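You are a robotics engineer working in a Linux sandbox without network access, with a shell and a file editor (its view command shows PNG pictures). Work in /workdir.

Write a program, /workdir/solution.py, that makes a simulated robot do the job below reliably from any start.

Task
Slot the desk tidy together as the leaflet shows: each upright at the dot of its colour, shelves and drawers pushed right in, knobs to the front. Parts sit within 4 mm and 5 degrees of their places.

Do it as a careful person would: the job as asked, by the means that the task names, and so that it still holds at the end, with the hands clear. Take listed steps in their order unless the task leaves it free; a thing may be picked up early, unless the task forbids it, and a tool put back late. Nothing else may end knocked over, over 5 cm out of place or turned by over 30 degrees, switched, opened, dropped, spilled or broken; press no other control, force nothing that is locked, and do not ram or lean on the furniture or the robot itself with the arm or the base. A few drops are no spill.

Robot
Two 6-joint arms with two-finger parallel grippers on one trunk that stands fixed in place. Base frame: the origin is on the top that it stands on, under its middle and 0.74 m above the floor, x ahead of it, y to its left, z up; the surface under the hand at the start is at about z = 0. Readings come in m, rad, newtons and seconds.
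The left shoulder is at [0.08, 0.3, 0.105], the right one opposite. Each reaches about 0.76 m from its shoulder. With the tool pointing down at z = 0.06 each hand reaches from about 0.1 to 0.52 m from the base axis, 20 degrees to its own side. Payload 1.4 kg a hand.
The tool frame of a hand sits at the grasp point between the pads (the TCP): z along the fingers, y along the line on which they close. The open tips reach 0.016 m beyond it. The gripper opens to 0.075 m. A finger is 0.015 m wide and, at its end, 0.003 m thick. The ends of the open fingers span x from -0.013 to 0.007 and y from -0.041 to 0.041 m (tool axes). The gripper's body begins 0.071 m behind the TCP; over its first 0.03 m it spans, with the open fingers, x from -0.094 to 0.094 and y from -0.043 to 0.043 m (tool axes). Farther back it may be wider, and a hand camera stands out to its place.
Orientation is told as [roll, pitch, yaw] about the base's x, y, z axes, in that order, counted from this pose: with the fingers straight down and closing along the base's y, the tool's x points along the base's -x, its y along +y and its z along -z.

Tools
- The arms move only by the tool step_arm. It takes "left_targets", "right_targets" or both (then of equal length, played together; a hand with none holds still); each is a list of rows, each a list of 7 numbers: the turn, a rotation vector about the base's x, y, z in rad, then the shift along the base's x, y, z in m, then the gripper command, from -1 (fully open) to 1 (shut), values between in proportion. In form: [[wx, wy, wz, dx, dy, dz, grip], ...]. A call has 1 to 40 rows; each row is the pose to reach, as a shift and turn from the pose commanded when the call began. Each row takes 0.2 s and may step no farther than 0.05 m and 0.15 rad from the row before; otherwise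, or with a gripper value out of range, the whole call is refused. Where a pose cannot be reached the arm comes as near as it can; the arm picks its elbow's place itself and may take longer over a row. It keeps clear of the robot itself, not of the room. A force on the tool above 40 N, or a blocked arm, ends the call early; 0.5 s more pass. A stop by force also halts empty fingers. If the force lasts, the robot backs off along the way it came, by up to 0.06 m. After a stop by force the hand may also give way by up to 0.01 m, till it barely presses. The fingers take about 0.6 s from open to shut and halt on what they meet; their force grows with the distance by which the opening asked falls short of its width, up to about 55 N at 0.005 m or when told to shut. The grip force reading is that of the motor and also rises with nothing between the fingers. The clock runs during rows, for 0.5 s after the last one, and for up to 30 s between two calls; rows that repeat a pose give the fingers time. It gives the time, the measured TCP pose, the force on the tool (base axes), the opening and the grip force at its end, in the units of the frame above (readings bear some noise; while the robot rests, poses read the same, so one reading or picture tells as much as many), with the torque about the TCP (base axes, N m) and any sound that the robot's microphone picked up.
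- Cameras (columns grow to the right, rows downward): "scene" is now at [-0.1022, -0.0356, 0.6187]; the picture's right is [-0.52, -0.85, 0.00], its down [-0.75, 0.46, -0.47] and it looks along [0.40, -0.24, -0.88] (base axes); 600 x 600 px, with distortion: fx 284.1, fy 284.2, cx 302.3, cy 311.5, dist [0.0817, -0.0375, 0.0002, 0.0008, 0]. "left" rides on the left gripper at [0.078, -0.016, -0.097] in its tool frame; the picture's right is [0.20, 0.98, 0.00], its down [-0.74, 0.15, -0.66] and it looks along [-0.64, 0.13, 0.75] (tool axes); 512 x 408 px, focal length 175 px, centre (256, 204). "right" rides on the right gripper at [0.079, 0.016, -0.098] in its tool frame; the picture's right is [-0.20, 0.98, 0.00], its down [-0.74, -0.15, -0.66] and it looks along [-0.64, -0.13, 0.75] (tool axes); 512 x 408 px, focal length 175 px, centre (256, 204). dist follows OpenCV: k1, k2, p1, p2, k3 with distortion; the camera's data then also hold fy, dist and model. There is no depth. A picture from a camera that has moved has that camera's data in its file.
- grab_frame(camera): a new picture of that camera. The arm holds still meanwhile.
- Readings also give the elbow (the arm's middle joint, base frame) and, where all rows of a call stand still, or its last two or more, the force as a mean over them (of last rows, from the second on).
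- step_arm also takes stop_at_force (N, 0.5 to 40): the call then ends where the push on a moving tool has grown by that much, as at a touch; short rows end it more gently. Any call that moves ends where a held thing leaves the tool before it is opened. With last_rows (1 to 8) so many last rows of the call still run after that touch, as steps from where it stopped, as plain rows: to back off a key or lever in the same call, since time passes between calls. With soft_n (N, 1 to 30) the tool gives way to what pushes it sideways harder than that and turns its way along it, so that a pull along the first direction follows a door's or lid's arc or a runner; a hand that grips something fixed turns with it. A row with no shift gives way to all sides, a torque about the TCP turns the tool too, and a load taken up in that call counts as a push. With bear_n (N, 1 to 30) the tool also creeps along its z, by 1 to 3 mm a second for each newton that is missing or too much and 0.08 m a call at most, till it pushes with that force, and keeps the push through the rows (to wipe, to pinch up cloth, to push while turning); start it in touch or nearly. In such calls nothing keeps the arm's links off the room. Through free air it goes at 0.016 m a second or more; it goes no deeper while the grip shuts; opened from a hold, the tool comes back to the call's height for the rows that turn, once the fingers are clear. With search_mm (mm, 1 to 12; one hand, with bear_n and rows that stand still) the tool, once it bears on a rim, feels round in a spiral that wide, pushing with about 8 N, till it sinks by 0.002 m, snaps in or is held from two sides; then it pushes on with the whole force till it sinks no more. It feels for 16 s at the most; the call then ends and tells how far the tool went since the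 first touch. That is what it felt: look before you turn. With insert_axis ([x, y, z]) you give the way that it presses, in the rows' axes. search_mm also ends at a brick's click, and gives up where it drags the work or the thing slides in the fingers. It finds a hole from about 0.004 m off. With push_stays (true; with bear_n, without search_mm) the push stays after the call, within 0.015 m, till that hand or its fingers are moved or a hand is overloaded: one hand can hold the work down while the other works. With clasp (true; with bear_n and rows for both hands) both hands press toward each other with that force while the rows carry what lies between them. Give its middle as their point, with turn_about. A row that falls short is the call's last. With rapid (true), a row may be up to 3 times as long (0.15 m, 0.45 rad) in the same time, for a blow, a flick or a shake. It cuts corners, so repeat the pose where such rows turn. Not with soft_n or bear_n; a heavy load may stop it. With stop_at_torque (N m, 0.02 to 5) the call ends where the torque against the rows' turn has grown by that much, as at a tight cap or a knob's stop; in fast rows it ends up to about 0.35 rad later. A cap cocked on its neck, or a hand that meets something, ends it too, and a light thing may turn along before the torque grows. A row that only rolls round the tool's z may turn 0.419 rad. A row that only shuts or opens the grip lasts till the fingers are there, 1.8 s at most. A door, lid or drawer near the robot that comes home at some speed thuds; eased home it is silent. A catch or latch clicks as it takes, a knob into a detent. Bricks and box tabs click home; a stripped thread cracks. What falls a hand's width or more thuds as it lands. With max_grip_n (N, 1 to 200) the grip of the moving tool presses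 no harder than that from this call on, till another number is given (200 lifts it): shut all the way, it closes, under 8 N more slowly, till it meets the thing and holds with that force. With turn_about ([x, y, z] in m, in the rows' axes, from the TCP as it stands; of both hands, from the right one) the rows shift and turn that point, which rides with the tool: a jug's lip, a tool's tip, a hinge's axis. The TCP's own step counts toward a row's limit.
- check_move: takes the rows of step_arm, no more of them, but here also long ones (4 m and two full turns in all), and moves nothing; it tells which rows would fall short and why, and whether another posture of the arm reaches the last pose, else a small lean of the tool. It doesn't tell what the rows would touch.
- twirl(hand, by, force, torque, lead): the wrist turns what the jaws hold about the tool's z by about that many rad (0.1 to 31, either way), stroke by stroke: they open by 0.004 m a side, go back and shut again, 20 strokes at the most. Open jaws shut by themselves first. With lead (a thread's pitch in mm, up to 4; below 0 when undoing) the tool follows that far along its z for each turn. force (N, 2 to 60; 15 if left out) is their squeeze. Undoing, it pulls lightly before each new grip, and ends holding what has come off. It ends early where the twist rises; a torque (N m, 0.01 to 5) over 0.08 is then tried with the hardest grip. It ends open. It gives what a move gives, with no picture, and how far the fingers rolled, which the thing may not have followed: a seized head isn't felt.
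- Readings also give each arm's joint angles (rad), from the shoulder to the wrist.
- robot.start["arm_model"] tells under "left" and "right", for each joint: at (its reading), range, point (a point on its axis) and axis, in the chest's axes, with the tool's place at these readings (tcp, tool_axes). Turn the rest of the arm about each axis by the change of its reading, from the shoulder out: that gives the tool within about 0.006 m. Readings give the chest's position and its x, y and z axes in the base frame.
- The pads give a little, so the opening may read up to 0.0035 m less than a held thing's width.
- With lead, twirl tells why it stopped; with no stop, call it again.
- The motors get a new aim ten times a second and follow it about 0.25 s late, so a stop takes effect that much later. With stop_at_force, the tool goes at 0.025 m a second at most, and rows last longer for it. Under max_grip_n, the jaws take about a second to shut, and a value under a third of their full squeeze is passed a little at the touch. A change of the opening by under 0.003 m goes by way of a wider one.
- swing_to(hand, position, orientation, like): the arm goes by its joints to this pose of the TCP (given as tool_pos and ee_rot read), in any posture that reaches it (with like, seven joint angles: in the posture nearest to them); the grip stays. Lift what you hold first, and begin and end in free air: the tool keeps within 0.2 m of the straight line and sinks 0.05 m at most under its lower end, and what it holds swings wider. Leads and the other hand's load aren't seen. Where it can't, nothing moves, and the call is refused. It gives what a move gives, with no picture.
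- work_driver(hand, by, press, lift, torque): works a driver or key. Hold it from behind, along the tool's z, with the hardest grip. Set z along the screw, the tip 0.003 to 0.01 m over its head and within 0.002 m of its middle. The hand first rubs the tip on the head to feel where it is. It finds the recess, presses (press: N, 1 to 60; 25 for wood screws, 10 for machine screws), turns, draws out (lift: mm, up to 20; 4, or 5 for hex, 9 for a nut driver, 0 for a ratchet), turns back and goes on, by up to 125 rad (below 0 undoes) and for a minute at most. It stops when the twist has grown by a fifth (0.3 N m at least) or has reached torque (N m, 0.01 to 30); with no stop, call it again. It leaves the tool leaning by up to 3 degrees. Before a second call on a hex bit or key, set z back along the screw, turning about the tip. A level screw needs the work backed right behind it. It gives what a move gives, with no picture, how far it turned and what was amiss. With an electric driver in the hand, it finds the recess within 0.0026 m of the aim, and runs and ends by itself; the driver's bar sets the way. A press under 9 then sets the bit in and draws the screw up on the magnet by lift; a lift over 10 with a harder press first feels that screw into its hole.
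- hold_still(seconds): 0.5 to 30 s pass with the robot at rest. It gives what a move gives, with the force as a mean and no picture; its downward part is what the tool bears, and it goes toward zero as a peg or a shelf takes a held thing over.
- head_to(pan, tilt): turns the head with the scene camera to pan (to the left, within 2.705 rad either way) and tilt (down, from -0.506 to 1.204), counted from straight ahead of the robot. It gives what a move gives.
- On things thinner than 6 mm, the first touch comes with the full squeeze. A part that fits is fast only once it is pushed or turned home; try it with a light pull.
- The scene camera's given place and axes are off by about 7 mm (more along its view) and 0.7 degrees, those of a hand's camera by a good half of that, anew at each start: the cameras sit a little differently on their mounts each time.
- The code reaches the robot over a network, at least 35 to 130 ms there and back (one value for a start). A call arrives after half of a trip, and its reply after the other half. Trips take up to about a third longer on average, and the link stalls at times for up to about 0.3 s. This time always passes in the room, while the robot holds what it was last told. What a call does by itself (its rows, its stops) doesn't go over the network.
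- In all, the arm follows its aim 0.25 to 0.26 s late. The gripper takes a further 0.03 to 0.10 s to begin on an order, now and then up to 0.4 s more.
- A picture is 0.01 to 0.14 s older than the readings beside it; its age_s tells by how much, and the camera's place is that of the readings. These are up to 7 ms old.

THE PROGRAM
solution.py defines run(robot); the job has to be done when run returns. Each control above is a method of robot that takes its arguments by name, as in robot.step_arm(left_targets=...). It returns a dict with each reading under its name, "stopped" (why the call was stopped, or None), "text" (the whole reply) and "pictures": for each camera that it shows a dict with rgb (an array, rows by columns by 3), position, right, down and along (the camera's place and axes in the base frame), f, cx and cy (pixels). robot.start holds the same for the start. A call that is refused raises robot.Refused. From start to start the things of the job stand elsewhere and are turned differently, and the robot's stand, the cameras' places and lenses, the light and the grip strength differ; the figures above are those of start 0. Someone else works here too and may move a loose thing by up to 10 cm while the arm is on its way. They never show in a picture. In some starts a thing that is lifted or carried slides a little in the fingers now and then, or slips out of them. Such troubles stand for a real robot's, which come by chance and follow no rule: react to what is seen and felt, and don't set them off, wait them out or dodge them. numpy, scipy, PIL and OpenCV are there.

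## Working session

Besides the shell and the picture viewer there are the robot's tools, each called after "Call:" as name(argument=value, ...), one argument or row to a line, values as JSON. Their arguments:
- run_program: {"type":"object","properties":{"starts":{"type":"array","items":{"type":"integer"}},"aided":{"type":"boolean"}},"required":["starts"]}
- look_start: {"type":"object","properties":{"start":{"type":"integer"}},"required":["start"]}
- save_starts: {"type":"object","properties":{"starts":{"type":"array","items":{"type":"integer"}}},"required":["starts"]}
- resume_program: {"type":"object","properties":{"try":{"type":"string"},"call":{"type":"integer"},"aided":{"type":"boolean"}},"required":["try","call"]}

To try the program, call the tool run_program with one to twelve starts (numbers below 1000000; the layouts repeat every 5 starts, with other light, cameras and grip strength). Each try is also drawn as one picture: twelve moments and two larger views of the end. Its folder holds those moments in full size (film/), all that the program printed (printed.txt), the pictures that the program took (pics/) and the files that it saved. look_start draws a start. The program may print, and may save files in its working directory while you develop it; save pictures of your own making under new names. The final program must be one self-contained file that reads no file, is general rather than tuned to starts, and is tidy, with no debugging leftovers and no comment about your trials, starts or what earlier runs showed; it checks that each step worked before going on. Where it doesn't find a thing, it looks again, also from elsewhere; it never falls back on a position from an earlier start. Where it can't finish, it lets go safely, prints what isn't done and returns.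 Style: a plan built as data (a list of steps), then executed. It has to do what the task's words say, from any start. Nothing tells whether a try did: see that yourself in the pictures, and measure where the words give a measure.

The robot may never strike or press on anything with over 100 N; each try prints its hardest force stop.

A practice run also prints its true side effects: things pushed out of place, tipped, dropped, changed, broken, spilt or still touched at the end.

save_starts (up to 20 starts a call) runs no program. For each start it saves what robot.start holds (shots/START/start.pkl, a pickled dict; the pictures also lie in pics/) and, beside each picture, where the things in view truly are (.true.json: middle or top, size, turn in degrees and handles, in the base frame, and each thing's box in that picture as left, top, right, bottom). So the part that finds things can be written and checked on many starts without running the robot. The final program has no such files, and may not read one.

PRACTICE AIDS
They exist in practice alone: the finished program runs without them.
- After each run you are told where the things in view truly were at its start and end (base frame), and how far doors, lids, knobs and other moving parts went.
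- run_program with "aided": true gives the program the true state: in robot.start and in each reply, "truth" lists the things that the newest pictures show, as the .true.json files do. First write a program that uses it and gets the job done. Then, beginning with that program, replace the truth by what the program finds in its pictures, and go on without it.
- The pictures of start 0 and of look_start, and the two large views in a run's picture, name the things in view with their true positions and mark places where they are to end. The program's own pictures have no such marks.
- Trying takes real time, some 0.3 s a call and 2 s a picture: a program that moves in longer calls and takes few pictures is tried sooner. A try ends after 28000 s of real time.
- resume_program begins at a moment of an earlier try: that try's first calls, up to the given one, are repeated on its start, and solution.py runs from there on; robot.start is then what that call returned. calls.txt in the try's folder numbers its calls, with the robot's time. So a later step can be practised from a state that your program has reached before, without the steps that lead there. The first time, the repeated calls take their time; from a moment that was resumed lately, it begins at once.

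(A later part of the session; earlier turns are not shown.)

```bash
cd /workdir && cat src/d_vision.py src/e_kin.py
```

```text
# ---------------------------------------------------------------- pictures

TABLE = np.array([(0.05, -0.93), (0.56, 0.93)])
HEADINGS = np.arange(-174, 0, 12) * DEG


class View:
    """A picture with its lens, and the camera's pose as read and as believed."""

    def __init__(self, picture):
        self.rgb = cv2.GaussianBlur(picture["rgb"].astype(np.float32), (0, 0), 0.5)
        self.focal = np.array([picture["f"], picture.get("fy", picture["f"])])
        self.centre = np.array([picture["cx"], picture["cy"]]) - 0.5
        self.dist = np.array(picture.get("dist", np.zeros(5)), float)
        axes = Rotation.from_matrix(np.c_[picture["right"], picture["down"], picture["along"]])
        self.read = frame(axes.as_matrix(), picture["position"])
        self.pose = self.read.copy()
        self.size = np.array(self.rgb.shape[1::-1])
        self.blind = np.zeros(self.rgb.shape[:2], bool)

    def pixels(self, points):
        """Where points given in the camera's frame fall in the picture."""
        flat = points[..., :2] / np.maximum(points[..., 2:], 1e-3)
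        if self.dist.any():
            k1, k2, p1, p2, _ = self.dist
            x, y = flat[..., 0], flat[..., 1]
            r2 = np.minimum(x * x + y * y, 2.0)
            scale = 1 + k1 * r2 + k2 * r2 * r2
            flat = np.stack([x * scale + 2 * p1 * x * y + p2 * (r2 + 2 * x * x),
                             y * scale + 2 * p2 * x * y + p1 * (r2 + 2 * y * y)], axis=-1)
        return flat * self.focal + self.centre

    def rays(self, pixels):
        """Directions in the camera's frame, with a depth of one."""
        flat = (np.asarray(pixels, float) - self.centre) / self.focal
        if self.dist.any():
            flat = cv2.undistortPoints(flat.reshape(-1, 1, 2), np.eye(3), self.dist).reshape(flat.shape)
        return np.concatenate([flat, np.ones(flat.shape[:-1] + (1,))], axis=-1)

    def shows(self, pixels, border=2):
        inside = np.all((pixels > border) & (pixels < self.size - 1 - border), axis=-1)
        column, row = np.moveaxis(np.clip(np.round(pixels), 0, self.size - 1).astype(int), -1, 0)
        return inside & ~self.blind[row, column]

    def colours(self, pixels):
        mesh = pixels.reshape(len(pixels), -1, 2).astype(np.float32)
        found = cv2.remap(self.rgb, mesh, None, cv2.INTER_CUBIC, borderMode=cv2.BORDER_REPLICATE)
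        return found.reshape(pixels.shape[:-1] + (3,))

    def covered(self, lumps, rim):
        """The pixels that convex lumps (sets of points in the base frame) cover, widened by a rim."""
        mask = np.zeros(self.blind.shape, np.uint8)
        for lump in lumps:
            local = apply(inverse(self.pose), lump)
            if local[:, 2].max() > 0.01:
                pixels = np.clip(self.pixels(local[local[:, 2] > 0.01]), -3000, 3000)
                cv2.fillConvexPoly(mask, cv2.convexHull(pixels.round().astype(np.int32)), 1)
        return cv2.dilate(mask, np.ones((2 * rim + 1,) * 2, np.uint8)) > 0

    @cached_property
    def likeness(self):
        """How much each pixel looks like each paint, with the light judged by the table's wood."""
        tint = np.log(self.rgb + 8)
        wood = (np.diff(tint, axis=2) < -0.15).all(2) & ~self.blind
        if wood.sum() > 2000:
            tint += np.log(np.add(PAINTS["table"], 8)) - np.median(tint[wood], axis=0)
        likeness = []
        for name, rgb in PAINTS.items():
            miss = tint - np.log(np.add(rgb, 8), dtype=np.float32)
            light = miss.mean(2)
            hue = np.sum((miss - light[..., None]) ** 2, axis=2) / (0.12 if name in SLOT_X else 0.08) ** 2
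            likeness.append(np.exp(-0.5 * (hue + ((light - np.clip(light, -1.1, 0.4)) / 0.15) ** 2)))
        return np.stack(likeness, axis=-1)

    def likeness_at(self, points, hidden):
        """The likeness to each paint at points of the base frame; zero where these cannot be seen."""
        local = apply(inverse(self.pose), points)
        pixels = self.pixels(local)
        column, row = np.moveaxis(np.clip(np.round(pixels), 0, self.size - 1).astype(int), -1, 0)
        seen = (local[..., 2] > 0.03) & self.shows(pixels) & ~hidden[row, column]
        return self.likeness[row, column] * seen[..., None]


def sketch(bodies, eye, size=36):
    """The points that an eye sees on some bodies, their paints, and points on the table all round them."""
    corners = np.concatenate([apply(pose, shape.hull.corners) for shape, pose in bodies])
    shadow = eye + (corners - eye) * eye[2] / np.maximum(eye[2] - corners[:, 2:], 0.2 * eye[2])
    ground = grid(*np.linspace(shadow.min(0) - 0.02, shadow.max(0) + 0.02, size).T[:2], [0.0])
    reach, _, paint, _ = cast(bodies, eye, ground - eye)
    hit = paint >= 0
    near = cv2.dilate(hit.reshape(size, size).astype(np.uint8), np.ones((5, 5))).ravel() > 0
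    random = np.random.default_rng(0)
    on, off = (random.permutation(np.flatnonzero(chosen))[:count] for chosen, count in ((hit, 140), (near & ~hit, 90)))
    return eye + (ground - eye)[on] * reach[on, None], paint[on], ground[off]


def colour_votes(likeness, paints, around):
    """How much the likenesses speak for paints at points on a thing, or for bare table at points around it."""
    table = likeness[..., PAINT_INDEX["table"]]
    if around:
        return table - likeness[..., np.setdiff1d(paints, PAINT_INDEX["pine"])].max(-1, initial=0)
    return np.take_along_axis(likeness, np.broadcast_to(paints, table.shape)[..., None], -1)[..., 0] - table


def likely_spots(view, bodies, hidden, area, count):
    """The spots in an area of the table (two corners) at which the colours of rigidly joined bodies show best."""
    cell, pad = 8 * MM, 42
    xs, ys = (np.arange(round(low / cell) - pad, round(high / cell) + pad) * cell for low, high in zip(*area))
    points, paints, _ = sketch(bodies, np.array([0, -0.25, 0.7]))
    ring = sketch(bodies, 5 * Z)[2]
    levels = np.round(points[:, 2] / 0.012).astype(int)
    planes = {level: view.likeness_at(grid(xs, ys, [0.012 * level]).reshape(len(xs), len(ys), 3), hidden)
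              for level in {0, *levels}}
    layers = {key: colour_votes(planes[key[0]], key[1], False) / len(points) for key in set(zip(levels, paints))}
    bare = np.maximum(*(colour_votes(planes[level], paints, True) for level in (0, levels.max())))
    maps = [layers[key] for key in zip(levels, paints)] + [bare / len(ring)] * len(ring)
    score = np.zeros((len(HEADINGS), len(xs) - 2 * pad, len(ys) - 2 * pad), np.float32)
    for total, yaw in zip(score, HEADINGS):
        cells = np.clip(np.round(apply(spin(z=yaw), np.r_[points, ring])[:, :2] / cell).astype(int), -pad, pad) + pad
        for layer, (i, j) in zip(maps, cells):
            total += layer[i:i + total.shape[0], j:j + total.shape[1]]
    score, spots = score.max(0), []
    for _ in range(count):
        i, j = np.unravel_index(score.argmax(), score.shape)
        spots.append((xs[i + pad], ys[j + pad]))
        score[max(i - 4, 0):i + 5, max(j - 4, 0):j + 5] = -np.inf
    return spots


def likely_places(view, bodies, hidden, area, count):
    """Poses on the table at which the bodies' silhouette best suits the picture, each with its score."""
    moves, places = grid(*[np.arange(-5, 6) * 5 * MM] * 2, [0.0]), []
    for (x, y), yaw in product(likely_spots(view, bodies, hidden, area, 4), HEADINGS):
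        place = on_table(x, y, yaw)
        points, paints, ring = sketch([(shape, place @ pose) for shape, pose in bodies], view.pose[:3, 3])
        if len(points) > 20:
            score = sum(colour_votes(view.likeness_at(dots + moves[:, None], hidden), paints, around).mean(1)
                        for dots, around in ((points, False), (ring, True))) / 2
            places.append((score.max(), shift(*moves[score.argmax()]) @ place))
    return sorted(places, key=lambda entry: -entry[0])[:count]


def freedom(pivot, shifts_mm, turns_deg):
    """Twists (columns) for shifts along and turns about the axes of a pivot pose, each one spread large."""
    axes, origin = pivot[:3, :3].T, pivot[:3, 3]
    twists = np.r_[np.c_[axes, 0 * axes] * MM, np.c_[cross(origin, axes), axes] * DEG]
    spreads = np.r_[np.broadcast_to(shifts_mm, 3), np.broadcast_to(turns_deg, 3)].astype(float)
    return (twists * spreads[:, None])[spreads > 0].T


def screw(twist):
    """The motion that a twist leads to."""
    move, rotation = twist[:3], twist[3:]
    bent = cross(rotation, move)
    return frame(turn(rotation), move + bent / 2 + cross(rotation, bent) / 6)


def unscrew(motion):
    """The twist that leads to a small motion."""
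    rotation = turn_vector(motion)
    return np.r_[motion[:3, 3] - cross(rotation, motion[:3, 3]) / 2, rotation]


class Outline:
    """The visible edge points of some bodies in a view, and the picture's edges found across each."""

    def __init__(self, view, bodies, others, reach):
        eye = inverse(view.pose)
        bodies = [(shape, eye @ pose) for shape, pose in bodies]
        scene = bodies + [(shape, eye @ pose) for shape, pose in others]
        points = np.concatenate([apply(pose, shape.points) for shape, pose in bodies])
        tangents = np.concatenate([shape.tangents @ pose[:3, :3].T for shape, pose in bodies])
        pixels = view.pixels(points)
        along = view.pixels(points + tangents * Shape.SPACING) - pixels
        length = norm(along) + 1e-9
        thinned = np.diff(np.floor(np.cumsum(np.minimum(length / 2.5, 1))), prepend=0) > 0
        keep = np.flatnonzero(thinned & (points[:, 2] > 0.03) & view.shows(pixels))
        keep = keep[(1 - cast(scene, np.zeros(3), points[keep])[0]) * norm(points[keep]) < 0.4 * MM]
        self.view, self.count = view, len(keep)
        self.points, self.pixels = points[keep], pixels[keep]
        along = along[keep] / length[keep, None]
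        self.normals = along[:, ::-1] * (1, -1)
        if self.count:
            self.find_edges(along, self.expected_contrast(scene, eye), reach)

    def expected_contrast(self, scene, eye):
        """The change of log colour across each edge; none where the background is unknown."""
        up, height = eye[:3, 2], self.view.pose[2, 3]
        rays = self.view.rays(np.r_[self.pixels + 0.6 * self.normals, self.pixels - 0.6 * self.normals])
        _, normal, paint, _ = cast(scene, np.zeros(3), rays)
        colour = PAINT_RGB[paint] * (0.58 + 0.42 * np.maximum(normal @ up, -0.3))[:, None]
        ground = apply(self.view.pose, rays * (height / np.maximum(-rays @ up, 1e-6))[:, None])
        on_top = (paint < 0) & np.all((ground[:, :2] > TABLE[0]) & (ground[:, :2] < TABLE[1]), axis=1)
        colour[paint < 0] = np.nan
        colour[on_top] = PAINTS["table"]
        return np.nan_to_num(np.log(colour[:self.count] / colour[self.count:]))

    def find_edges(self, along, contrast, reach):
        steps = np.arange(-reach - 1, reach + 1.01, 0.5)
        lines = self.pixels[:, None] + steps[None, :, None] * self.normals[:, None]
        colour = np.maximum(sum(self.view.colours(lines + k * along[:, None]) for k in (-1, 0, 1)) / 3, 0)
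        slope = norm(colour[:, 2:] - colour[:, :-2]) * self.view.shows(lines[:, 1:-1], 0)
        before, peak, after = slope[:, :-2], slope[:, 1:-1], slope[:, 2:]
        place = steps[2:-2] + 0.25 * (after - before) / np.maximum(2 * peak - before - after, 1e-6)
        size = peak * 170 / (colour[:, 2:-2].mean(2) + 35)
        strength = np.where((peak >= before) & (peak > after) & (peak > 3.5), 1 - 150 / (size ** 2 + 150), 0)
        change = np.log((colour[:, 4:] + 8) / (colour[:, :-4] + 8))
        light = contrast.mean(1, keepdims=True)
        hue = norm(contrast - light)[:, None]
        same_hue = np.clip(np.einsum("nsc,nc->ns", change, contrast - light) / (0.2 * hue ** 2 + 1e-9), 0, 1)
        same_light = (change.sum(2) * light > 0) | (np.abs(light) < np.where(hue > 0.2, 0.6, 0.3))
        strength *= np.where(hue > 0.2, same_hue, 1) * same_light
        best = np.argsort(-strength, axis=1)[:, :2 + reach // 2]
        self.weight = np.clip(np.hypot(hue / 0.45, light / 0.7), 0.2, 1)[:, 0]
        self.strength = np.take_along_axis(strength, best, 1)
        self.offset = np.where(self.strength > 0, np.take_along_axis(place, best, 1), 1e3)

    def travel(self, motion):
        """How far each point goes across its edge, in pixels, if the bodies move so in the camera's frame."""
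        return np.sum((self.view.pixels(apply(motion, self.points)) - self.pixels) * self.normals, axis=1)

    def slopes(self, twists):
        return np.stack([self.travel(screw(twist * 0.01)) * 100 for twist in twists.T], axis=1)

    def support(self, travel, width):
        """Each point's best edge: how well it fits, and how far off it lies."""
        miss = self.offset - travel[:, None]
        match = self.strength * np.exp(-0.5 * (miss / width) ** 2)
        best = match.argmax(1)
        rows = np.arange(self.count)
        return match[rows, best], miss[rows, best]

    def search(self, twists, reach, start):
        """The amounts of the twists that lay the most points on edges."""
        slopes = self.slopes(twists).astype(np.float32)
        steps = np.arange(-reach - 1, reach + 1.01, 0.5)
        random = np.random.default_rng(0)
        rows = (np.arange(self.count) * len(steps)).astype(np.int32)
        seeds, spread = -start[None], 1.0
        for width, draws in ((2.0, 2500), (1.6, 800), (1.2, 600), (0.9, 500), (0.8, 400)):
            match = self.strength[:, None] * np.exp(-0.5 * ((self.offset[:, None] - steps[:, None]) / width) ** 2)
            table = (match.max(2) * self.weight[:, None]).ravel()
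            tries = seeds[random.integers(len(seeds), size=draws)]
            tries = np.r_[seeds, 0 * seeds[:1], tries + spread * random.normal(size=tries.shape)]
            cells = np.clip(2 * (tries.astype(np.float32) @ slopes.T + reach + 1) + 0.5, 0, len(steps) - 1)
            score = table[cells.astype(np.int32) + rows].sum(1) / self.weight.sum()
            score -= 0.004 * np.sum((tries + start) ** 2, axis=1)
            seeds, spread = tries[np.argsort(-score)[:12]], spread * 0.42
        return seeds[0]


class Fit:
    """Lays the edges of rigidly joined bodies on those of a picture.

    twists (base frame) tell how the bodies may lie off their given poses. motion is the correction,
    quality the share of the visible outline that was found, and count the number of points on it.
    """

    def __init__(self, view, bodies, twists, others=(), reach=10):
        eye = inverse(view.pose)
        rotation = eye[:3, :3]
        turns = rotation @ twists[3:]
        local = np.r_[rotation @ twists[:3] + cross(eye[:3, 3], turns.T).T, turns]
        self.amounts = np.zeros(twists.shape[1])
        self.motion, self.quality, self.count = np.eye(4), 0.0, 0
        self.doubt = twists @ twists.T
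        for span in ([reach] if reach > 3 else []) + [3, 2]:
            outline = Outline(view, [(shape, self.motion @ pose) for shape, pose in bodies], others, span)
            if outline.count < 12:
                self.quality = 0.0
                return
            step = outline.search(local, span, self.amounts) if span > 3 else 0 * self.amounts
            slopes = outline.slopes(local)
            for width in (1.0, 0.8, 0.6, 0.5) if span > 2 else (0.5, 0.45, 0.4):
                match, miss = outline.support(outline.travel(screw(local @ step)), width)
                weighted = slopes.T * match * outline.weight / 0.6 ** 2
                firmness = weighted @ slopes + np.eye(len(step))
                step = step + np.linalg.solve(firmness, weighted @ np.clip(miss, -3, 3) - self.amounts - step)
            self.amounts = self.amounts + step
            self.motion = screw(twists @ step) @ self.motion
        match, self.miss = outline.support(outline.travel(screw(local @ step)), 0.8)
        self.outline, self.match, self.count = outline, match, outline.count
        self.quality = np.average(match, weights=outline.weight)
        self.doubt = twists @ np.linalg.solve(firmness, twists.T)


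# ---------------------------------------------------------------- the arm's geometry

JOINT_RANGE = np.array([[-2.583, -1.536, 0.035, -1.536, 0.035, -2.06], [3.019, 2.06, 3.054, 1.536, 3.107, 2.06]])
JOINT_LEVER = np.array([0.4, 0.45, 0.4, 0.28, 0.22, 0.12])
TOOL_DOWN = np.diag([-1.0, 1.0, -1.0])
UPPER_ARM, FOREARM, WRIST_DROP = 0.264, np.array([0.245, 0.0, 0.06]), 0.074
TOOL_FROM_WRIST = np.array([0.044, 0.0, 0.1662])


def about(axis, angles):
    """Rotation matrices about one of the three axes."""
    first, second = (axis + 1) % 3, (axis + 2) % 3
    matrix = np.zeros(np.shape(angles) + (3, 3))
    matrix[..., axis, axis] = 1
    matrix[..., first, first] = matrix[..., second, second] = np.cos(angles)
    matrix[..., second, first] = np.sin(angles)
    matrix[..., first, second] = -np.sin(angles)
    return matrix


class Linkage:
    """Six joint angles to a tool pose and back, for one or many at a time."""

    def __init__(self, hand):
        self.side = 1 if hand == "left" else -1
        self.foot = np.array([0.06, 0.3 * self.side, 0.105])
        self.column = Hull(grid((-0.09, 0.055), (-0.055, 0.055), (-0.105, 0.035)) + self.foot)

    def unfold(self, joints):
        """The tool's pose, and the places of the shoulder, the elbow and the two wrist joints."""
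        q = np.moveaxis(np.asarray(joints), -1, 0)
        swung = about(2, -self.side * q[0])
        wrist = swung @ about(1, q[1] + q[2] + q[3] - np.pi)
        places = [self.foot + 0.02 * swung[..., 0]]
        places.append(places[-1] + UPPER_ARM * (swung @ about(1, q[1]))[..., 2])
        places.append(places[-1] + swung @ about(1, q[1] + q[2] - np.pi / 2) @ FOREARM)
        places.append(places[-1] - WRIST_DROP * wrist[..., 2])
        pose = np.zeros(q.shape[1:] + (4, 4))
        pose[..., :3, :3] = wrist @ about(0, self.side * (q[4] - np.pi / 2)) @ about(2, self.side * q[5]) @ TOOL_DOWN
        pose[..., :3, 3] = places[-1] + pose[..., :3, :3] @ TOOL_FROM_WRIST
        pose[..., 3, 3] = 1
        return pose, np.stack(places, axis=-2)

    def pose(self, joints):
        return self.unfold(joints)[0]

    def twists(self, joints):
        """How the hand moves for a small turn of each joint (columns)."""
        change = (self.pose(joints + 1e-6 * np.eye(6)) @ inverse(self.pose(joints)) - np.eye(4)) / 1e-6
        return change[:, [0, 1, 2, 2, 0, 1], [3, 3, 3, 1, 2, 0]].T

    def joints(self, pose):
        """The joint angles of a pose; not-a-number where the arm is too short."""
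        wrist = pose[..., :3, 3] - pose[..., :3, :3] @ TOOL_FROM_WRIST - self.foot
        swing = np.arctan2(wrist[..., 1], wrist[..., 0])
        local = about(2, -swing) @ pose[..., :3, :3] @ TOOL_DOWN
        pitch = np.arctan2(local[..., 0, 2], local[..., 2, 2])
        out = norm(wrist[..., :2]) - 0.02 + WRIST_DROP * np.sin(pitch)
        up = wrist[..., 2] + WRIST_DROP * np.cos(pitch)
        span, lower = np.hypot(out, up), norm(FOREARM)
        with np.errstate(invalid="ignore"):
            shoulder = np.arctan2(out, up) - np.arccos((UPPER_ARM ** 2 + span ** 2 - lower ** 2) / (2 * UPPER_ARM * span))
            elbow = np.arccos((span ** 2 - UPPER_ARM ** 2 - lower ** 2) / (2 * UPPER_ARM * lower))
        elbow = elbow + np.arctan2(FOREARM[2], FOREARM[0])
        return np.stack([-self.side * swing, shoulder, elbow, pitch + np.pi - shoulder - elbow,
                         np.pi / 2 - self.side * np.arcsin(np.clip(local[..., 1, 2], -1, 1)),
                         self.side * np.arctan2(local[..., 1, 0], local[..., 1, 1])], axis=-1)

    def eased(self, pose, room=0.06):
        """The pose, leaned outward about its tool point as little as gives the joints some room."""
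        outward = (pose[:3, 3] - self.foot) * (1, 1, 0)
        axis = cross(outward, Z) / norm(outward)
        poses = np.array([frame(turn(axis * lean * DEG) @ pose[:3, :3], pose[:3, 3]) for lean in range(21)])
        return poses[np.argmax(np.minimum(leeway(self.joints(poses)), room))]


def leeway(joints):
    """How far the nearest joint is from the end of its travel or the arm from full stretch, in rad."""
    room = np.minimum(joints - JOINT_RANGE[0], JOINT_RANGE[1] - joints)
    room[..., 2] = np.minimum(room[..., 2], joints[..., 2] - 0.5)
    return np.nan_to_num(room.min(-1), nan=-1.0)
```

```bash
cd /workdir && cat src/f_room.py src/i_survey.py dev/stub.py dev/stubs.sh dev/tl.sh dev/v1.py dev/lib.py dev/build.sh; ls runs | tail -30; ls
```

```text
# ---------------------------------------------------------------- the things on the table, and ways round them

class Thing:
    """Something that stands on the table, sits in another thing or is held by an arm.

    seat is its pose in its carrier, or as the last picture showed it; place is the best guess from all
    pictures of where it stands on the table.
    """

    def __init__(self, name, shape):
        self.name, self.shape = name, shape
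        self.carrier, self.seat, self.place = None, None, None

    def put(self, carrier, seat):
        self.carrier, self.seat = carrier, seat
        self.place = flattened(seat) if carrier is None else None

    def correct(self, amounts):
        if self.place is not None:
            self.put(None, screw(self.twists @ amounts) @ self.place)

    @property
    def twists(self):
        return freedom(self.place, (1, 1, 0), (0, 0, 1))

    @property
    def pose(self):
        return self.seat if self.carrier is None else self.carrier.pose @ self.seat

    @property
    def root(self):
        return self.carrier.root if isinstance(self.carrier, Thing) else self

    @property
    def body(self):
        return self.shape, self.pose

    @property
    def obstacle(self):
        return self.shape.hull, self.pose


def rod(first, last, radius):
    """A hull round a straight stretch."""
    ball = np.r_[np.eye(3), -np.eye(3), grid(*[(-0.6, 0.6)] * 3)] * radius
    return Hull(np.r_[first + ball, last + ball])


LINK_RADIUS, CAMERA_RADIUS, FAR = 0.045, 0.022, 0.04
TRUNK = [rod(0 * Z, 0.04 * Z, 0.06), rod(0.04 * Z, np.array([-0.12, 0, 0.6]), 0.04)]
LEAFLET_ZONE = Hull(np.array([(x, y, z) for x, z in ((0.505, 0), (0.6, 0.27), (0.8, 0.27), (0.8, 0)) for y in (-1, 1)]))
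WALL = Hull(grid((0.72, 0.9), (-1.5, 1.5), (0, 1.5)))
FIXTURES = [(hull, np.eye(4)) for hull in TRUNK + [LEAFLET_ZONE, WALL]]


@cache
def gripper_skin(opening_mm):
    """Points all over the fingers and the gripper's body, in the tool's frame."""
    return np.concatenate([Hull(lump).dots((7 if lump[:, 2].min() > -0.07 else 16) * MM)
                           for lump in gripper_lumps(opening_mm * MM)])


def least_gaps(points, radius, obstacles):
    """For each row of points with their radii: the least distance to any of some (hull, pose) pairs."""
    gaps, radius = np.full(len(points), FAR), np.broadcast_to(radius, points.shape[1])
    by_axis = np.ascontiguousarray(np.moveaxis(points, -1, 0), np.float32)
    reach = (radius + FAR).astype(np.float32)
    for hull, pose in obstacles:
        corners, inside = apply(pose, hull.corners).astype(np.float32), True
        for values, low, high in zip(by_axis, corners.min(0), corners.max(0)):
            inside = inside & (values > low - reach) & (values < high + reach)
        row, point = np.nonzero(inside)
        if len(row):
            np.minimum.at(gaps, row, hull.distance(apply(inverse(pose), points[row, point])) - radius[point])
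    return gaps


class Sweep:
    """How near an arm, with its fingers at some opening and its load, comes to the table and some obstacles."""

    def __init__(self, arm, obstacles, opening, load=()):
        self.link, self.obstacles = arm.link, obstacles
        skin = [gripper_skin(round(opening / MM))] + [apply(seat, shape.hull.dots(12 * MM)) for shape, seat in load]
        stalk = np.linspace(arm.mount[:3, 3], (-0.02, 0, -0.13), 4)
        self.skin = np.concatenate(skin + [stalk])
        self.radius = np.r_[np.zeros(len(self.skin) - 4), [CAMERA_RADIUS] * 4, [LINK_RADIUS] * 13]

    def gaps(self, joints):
        """The least distance for each row of joint angles."""
        pose, places = self.link.unfold(joints)
        steps = np.linspace(0, 1, 6)[:, None]
        points = np.concatenate([self.skin @ pose[:, :3, :3].transpose(0, 2, 1) + pose[:, None, :3, 3],
                                 places[:, :1] + steps[1:] * (places[:, 1:2] - places[:, :1]),
                                 places[:, 1:2] + steps * (places[:, 2:3] - places[:, 1:2]),
                                 places[:, 3:], (places[:, 2:3] + places[:, 3:]) / 2], axis=1)
        own = least_gaps(points[:, :len(self.skin)], self.radius[:len(self.skin)], [(self.link.column, np.eye(4))])
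        return np.min([least_gaps(points, self.radius, self.obstacles), own,
                       (points[..., 2] - self.radius).min(1) + 2 * MM], axis=0)

    def exits(self, joints):
        """Joint angles on straight lines out from a pose: up, and along the gap between the fingers."""
        pose = self.link.pose(joints)
        along = cross(pose[:3, 1], Z)
        poses = [shift(*far * (ahead * along + up * Z)) @ pose @ spin(y=far * lean)
                 for ahead, up in ((0, 1), (1, 0.1), (-1, 0.1), (0.7, 0.7), (-0.7, 0.7))
                 for far in (0.04, 0.1) for lean in (-3, 0, 3)]
        joints = self.link.joints(np.array(poses))
        return joints[leeway(joints) > 0]


class Route:
    """A search for a way through joint space that keeps a margin, or near its ends as much as they have."""

    def __init__(self, sweep, first, last, margin):
        self.sweep, self.ends, self.margin = sweep, np.array([first, last]), margin
        self.end_gaps = sweep.gaps(self.ends)
        self.random = np.random.default_rng(0)

    def is_free(self, joints):
        spare = norm((joints[:, None] - self.ends) * JOINT_LEVER) * 0.08 + self.end_gaps - 3 * MM
        return self.sweep.gaps(joints) >= np.minimum(spare.min(1), self.margin)

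    def joins(self, first, last):
        line = np.linspace(first, last, 2 + int(np.abs(last - first) @ JOINT_LEVER / 0.02))
        return self.is_free(line[2::5]).all() and self.is_free(line).all() if len(line) > 8 else self.is_free(line).all()

    def grow(self, tree):
        """Adds free branches to a tree, which is a list of ways from its root."""
        tips, count = np.array([way[-1] for way in tree]), 24
        chosen = self.random.integers(len(tree))
        line = self.ends[0] + self.random.uniform(0, 1, (count, 1)) * (self.ends[1] - self.ends[0])
        aims = np.r_[line + self.random.normal((0, -0.3, -0.2, -0.2, 0, 0), (0.4, 0.4, 0.4, 0.6, 0.3, 0.4), (count, 6)),
                     self.sweep.exits(tips[chosen])[::1 if len(tree) == 1 else 2]]
        parents = norm((aims[:, None] - tips) * JOINT_LEVER).argmin(1)
        parents[count:] = chosen
        steps = np.clip(aims, JOINT_RANGE[0] + 0.04, JOINT_RANGE[1] - 0.04) - tips[parents]
        steps *= np.minimum(1, 0.2 / (np.abs(steps) @ JOINT_LEVER + 1e-9))[:, None]
        lines = tips[parents, None] + np.linspace(0.1, 1, 10)[:, None] * steps[:, None]
        reached = self.is_free(lines.reshape(-1, 6)).reshape(-1, 10).cumprod(1).sum(1)
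        grown = [tree[parent] + [line[free - 1]] for parent, line, free in zip(parents, lines, reached) if free > 2]
        tree += grown
        return grown

    def shortened(self, way):
        for _ in range(3):
            points = [*np.linspace(way[:-1], way[1:], 3, endpoint=False, axis=1).reshape(-1, 6), way[-1]]
            way, here = [points[0]], 0
            while here < len(points) - 1:
                here = next((k for k in range(len(points) - 1, here + 1, -1) if self.joins(points[here], points[k])), here + 1)
                way.append(points[here])
            way = way[::-1]
        return way[::-1]

    def corners(self, rounds):
        """The corners of a free way, or None."""
        if self.joins(*self.ends):
            return self.ends
        trees = [[[end]] for end in self.ends]
        for side in islice(cycle((0, 1)), rounds):
            grown, others = self.grow(trees[side]), trees[1 - side]
            tips = np.array([way[-1] for way in others])
            for near in [grown[index] for index in self.random.permutation(len(grown))[:8]]:
                far = others[np.argmin(norm((tips - near[-1]) * JOINT_LEVER) + self.random.uniform(0, 0.15, len(tips)))]
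                if self.joins(near[-1], far[-1]):
                    return self.shortened((near + far[::-1])[::1 - 2 * side])
        debug("route failed", self.margin, self.end_gaps, [len(tree) for tree in trees], *self.ends)
        return None


# ---------------------------------------------------------------- the first look round

def clear_the_view(bench):
    for arm in bench.arms:
        arm.find_fingers(View(bench.robot.start["pictures"][arm.hand]))
        arm.glide(arm.link.eased(shift(z=0.09) @ arm.pose), 0.015)
        arm.glide(arm.link.eased(shift(z=0.03) @ arm.pose, 0.3), 0.02)
    bench.stand_back()


def views_of_the_table(bench):
    """Pictures from the head: as it stands, with each arm swung aside, and turned; then from the hands."""
    head, (pan, tilt) = bench.head, bench.robot.start["head pan, tilt"]
    yield head, head.look()
    for arm in sorted(bench.arms, key=lambda arm: -arm.link.side * pan):
        bench.travel(arm, PARKED + (1.2, 0, 0, 0, 0, 0))
        yield head, head.look()
        bench.park(arm)
    for swing in (0.6, -0.6, 0):
        bench.robot.head_to(pan=pan + swing, tilt=tilt)
        yield head, head.look()
    for y in (0, 0.3, 0.6, -0.3, -0.6):
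        for arm, pose in islice(bench.viewpoints(np.array([0.3, y]), 0.2), 1):
            bench.reach(arm, pose)
            yield arm, arm.look()


def sort_uprights(bench, view):
    """Reads the colour on top of each upright in the holder; tells whether all four are plain."""
    uprights = [bench.things[colour + " upright"] for colour in SLOT_X]
    seats, mark = [upright.seat for upright in uprights], grid((-1.5, 0, 1.5), (5, 9, 13), [148]) * MM
    votes = np.array([view.likeness_at(apply(upright.pose, mark), view.blind).mean(0) for upright in uprights])
    votes = votes[:, [PAINT_INDEX[colour] for colour in SLOT_X]]
    order = max(permutations(range(4)), key=lambda order: votes[order, range(4)].sum())
    debug("colours", order, votes[order, range(4)], votes.sum())
    for upright, place in zip(uprights, order):
        upright.seat = seats[place]
    return np.sort(votes[order, range(4)])[1] > 0.15


def survey(bench, step):
    clear_the_view(bench)
    roots = [bench.things[name] for name in STANDING]
    for eye, view in views_of_the_table(bench):
        for root in roots:
            if root.place is None:
                bench.find(eye, view, root)
        missing = [root.name for root in roots if root.place is None]
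        if not missing:
            break
    else:
        raise Trouble("not found: " + ", ".join(missing))
    bench.inspect(bench.things["short holder"], partial(sort_uprights, bench))
    bench.inspect(bench.base)


"""kinematic stand-in: python3 stub.py START"""
import sys,pickle,time
import types
mod=types.ModuleType('sol'); sys.modules['sol']=mod; g=mod.__dict__; g['STUB']=1
exec(compile(open('/workdir/solution.py').read(),'/workdir/solution.py','exec'),g); globals().update({k:v for k,v in g.items() if not k.startswith('__')})
BAND=np.array([6,15,15,14,12,12])*1e-3
class Robot:
    class Refused(Exception): pass
    def __init__(s,n):
        s.start=pickle.load(open(f'/workdir/shots/{n}/start.pkl','rb')); s.r=dict(s.start); s.t=0
        s.pose={h:frame(Rotation.from_euler('xyz',s.r[h+'_ee_rot']).as_matrix()@TOOL_DOWN,s.r[h+'_tool_pos']) for h in HANDS}
        s.q={h:Linkage(h).joints(s.pose[h]) for h in HANDS}
        s.mount={h:inverse(s.pose[h])@View(s.start['pictures'][h]).read for h in HANDS}
        s.thick={h:0 for h in HANDS}; s.looks=0; s.w={}; s.calls=0
    def step_arm(s,**k):
        s.calls+=1
        for h in HANDS:
            if h+'_targets' not in k: continue
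            rows=np.array(k[h+'_targets']); assert len(rows)<=40 and np.isfinite(rows).all()
            P=s.pose[h]; prev=P
            for r in rows:
                Q=frame(turn(r[:3])@P[:3,:3],P[:3,3]+r[3:6]); d=pose_twist(inverse(prev)@Q); prev=Q
                assert norm(d[:3])<=.05 and norm(d[3:])<=.15,d
                c=Linkage(h).joints(Q); assert np.isfinite(c).all(); s.q[h]=np.clip(s.q[h],c-BAND,c+BAND)
            s.pose[h]=Q; Q=Linkage(h).pose(s.q[h]); s.t+=.2*len(rows)+.6
            w=(1-r[6])/2*.075
            if w==0 and s.w.get(h,1)>0:
                s.thick[h]=0
                for t in B[0].known():
                    y=np.linspace(-.036,.036,145); ins=t.shape.hull.distance(apply(inverse(t.pose)@Q,np.c_[0*y,y,0*y+.009]))<0.0002
                    if ins[72]: s.thick[h]=.0634 if t.name=="base" else ins.sum()*.0005-.0007
            s.w[h]=w; s.r.update({h+'_tool_pos':Q[:3,3].tolist(),h+'_ee_rot':Rotation.from_matrix(Q[:3,:3]@TOOL_DOWN).as_euler('xyz').tolist(),h+'_opening':w if w else s.thick[h],'t':s.t})
        return dict(s.r)
    def grab_frame(s,camera):
        s.looks+=1
        p=dict(s.start['pictures'][camera])
        if camera!='scene':
            C=Linkage(camera).pose(s.q[camera])@s.mount[camera]; p.update(position=C[:3,3],right=C[:3,0],down=C[:3,1],along=C[:3,2])
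        return {'pictures':{camera:p}}
    def __getattr__(s,k): return lambda **kw: dict(s.r)
class FakeFit(Fit):
    def __init__(s,view,bodies,twists,others=(),reach=10):
        s.amounts=np.zeros(twists.shape[1]); s.motion=np.eye(4); s.quality=.9; s.count=300; s.doubt=twists@twists.T*1e-2
g['Fit']=FakeFit
N=int(sys.argv[1]); B=[]
rng=np.random.default_rng(int(sys.argv[2]) if len(sys.argv)>2 else 0); DY=float(sys.argv[3]) if len(sys.argv)>3 else 0
def locate(self,view,root,area):
    B[:]=[self]; x,y,w=LAYOUTS[root.name][N%5]; e=rng.normal(size=3)*(len(sys.argv)>2)
    return on_table(x+e[0]*.006,y+DY+e[1]*.006,(w+e[2]*6)*DEG)@shift(y=0.006*('drawer' in root.name)),0.9
Bench.locate=locate
def sort_uprights(b,v):
    for c,x in (('green',-57),('red',-19),('blue',19),('yellow',57)): b.things[c+' upright'].seat=at(x)
    return True
g['sort_uprights']=sort_uprights; g['keep']=lambda *a:None; g['save_log']=lambda:None
t=time.time(); r=Robot(N); g['run'](r); print('cpu',time.time()-t,'sim',r.t,'looks',r.looks,'calls',r.calls)
#!/bin/bash
cd /workdir/dev
echo "${STARTS:-0 6 2 3 4}" | tr ' ' '\n' | OMP_NUM_THREADS=1 OPENBLAS_NUM_THREADS=1 xargs -P2 -I{} sh -c "python3 stub.py {} $* > /tmp/s{}.txt 2>&1"
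for n in ${STARTS:-0 6 2 3 4}; do echo "--- $n: poses tried $(grep -c 'base pose' /tmp/s$n.txt)"; grep "base pose" /tmp/s$n.txt | tail -1 | cut -c1-170; grep -E "Stopped|cpu|Error|File|together|route failed" /tmp/s$n.txt | cut -c1-150 | tail -5; done
#!/bin/bash
grep -E "STEP|== tuck|  > |NOTE|hold |gripped|seen [a-z]|pushed" /workdir/runs/$1/debug.txt | awk '/STEP 2/{o=1} o' | sed 's/\[ */[/g; s/ *\]/]/g; s/  */ /g' | cut -c1-170
exec(open('/workdir/dev/lib.py').read())
run,tag=sys.argv[1],sys.argv[2]; times=list(map(float,sys.argv[3:])); log=load(run); ims=[]
for t in times:
    e=min((e for e in log[::-1] if e['tag']==tag),key=lambda e:abs(e['t']-t)); v,B,O=entry(e); print(e['t'],e['quality'],e['bodies'][0][0])
    B=[(s,e['motion']@p) for s,p in B]
    ims.append(draw(v,B,O,s=2,box=[76,60,436,408],rot=False))
show(ims,3 if len(ims)>4 else 2,maxw=1900)
import glob,pickle,sys,time
for f in sorted(glob.glob('/workdir/src/[a-y]_*.py')): exec(compile(open(f).read(),f,'exec'))
np.set_printoptions(precision=3,suppress=True,linewidth=170)
def load(run): return pickle.load(open(glob.glob(f'/workdir/runs/{run}*/log.pkl')[0],'rb'))
def draw(view,bodies,others=(),s=3,box=None,rot=True,pad=15,gain=1.0):
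    o=Outline(view,bodies,others,2)
    im=np.clip(view.rgb[...,::-1]*gain,0,255).astype(np.uint8)
    if box is None:
        box=[0,0,*view.size] if not o.count else [*np.maximum(o.pixels.min(0)-pad,0).astype(int),*np.minimum(o.pixels.max(0)+pad,view.size).astype(int)]
    c=cv2.resize(im[box[1]:box[3],box[0]:box[2]],None,fx=s,fy=s,interpolation=cv2.INTER_CUBIC)
    if o.count:
        m,_=o.support(np.zeros(o.count),0.8)
        for p,k in zip(o.pixels,m):
            q=((p-box[:2]+0.5)*s-0.5)*8
            cv2.circle(c,(int(q[0]),int(q[1])),8,(0,255,0) if k>0.4 else (0,0,255),-1,cv2.LINE_AA,3)
    return c[::-1,::-1].copy() if rot else c
def show(ims,cols=2,out='/workdir/v/a.png',maxw=1600):
    h=max(i.shape[0] for i in ims); w=max(i.shape[1] for i in ims)
    ims=[cv2.copyMakeBorder(i,0,h-i.shape[0],0,w-i.shape[1],0) for i in ims]
    while len(ims)%cols: ims.append(np.zeros_like(ims[0]))
    im=np.vstack([np.hstack(ims[i:i+cols]) for i in range(0,len(ims),cols)])
    k=min(1,maxw/im.shape[1],maxw/im.shape[0])
    if k<1: im=cv2.resize(im,None,fx=k,fy=k,interpolation=cv2.INTER_AREA)
    cv2.imwrite(out,im)
def tw(T): t=pose_twist(T); return np.round(np.r_[t[:3]/MM,t[3:]/DEG],2)
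exec(open('/workdir/dev/prelude.py').read())
class FakeRobot: start=pickle.load(open('/workdir/shots/3/start.pkl','rb'))
_b=None
def shapes():
    global _b
    if _b is None: _b={k:t.shape for k,t in Bench(FakeRobot).things.items()}
    return _b
def entry(e):
    v=View.__new__(View); v.rgb=(e['rgb'] if e['rgb'].ndim==3 else cv2.imdecode(e['rgb'],1)).astype(np.float32)
    for k in ('focal','centre','dist','read','pose'): setattr(v,k,e[k].copy())
    v.size=np.array(v.rgb.shape[1::-1]); v.blind=np.unpackbits(e['blind']).reshape(v.rgb.shape[:2]).astype(bool)
    S=shapes()
    return v,[(S[n],p) for n,p in e["bodies"] if n in S],[(S[n],p) for n,p in e["others"] if n in S]
import json
def picture(path):
    p=json.load(open(path[:-4]+'.json')); p['rgb']=cv2.imread(path)[...,::-1].copy(); return p
def bench(n):
    b=Bench(FakeRobot); set_layout(b,n); return b
#!/bin/bash
cd /workdir; cat src/[a-y]_*.py dev/prelude.py "$@" > solution.py
003_start2
004_start4
005_start4
006_start4
007_start3
008_start3
009_start3
010_start3
011_start3
012_start3
013_start2
013_start3
014_start0
014_start2
014_start3
014_start4
014_start6
015_start0
015_start2
015_start3
015_start4
015_start6
dev
pics
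runs
shots
solution.py
src
start0
v
```

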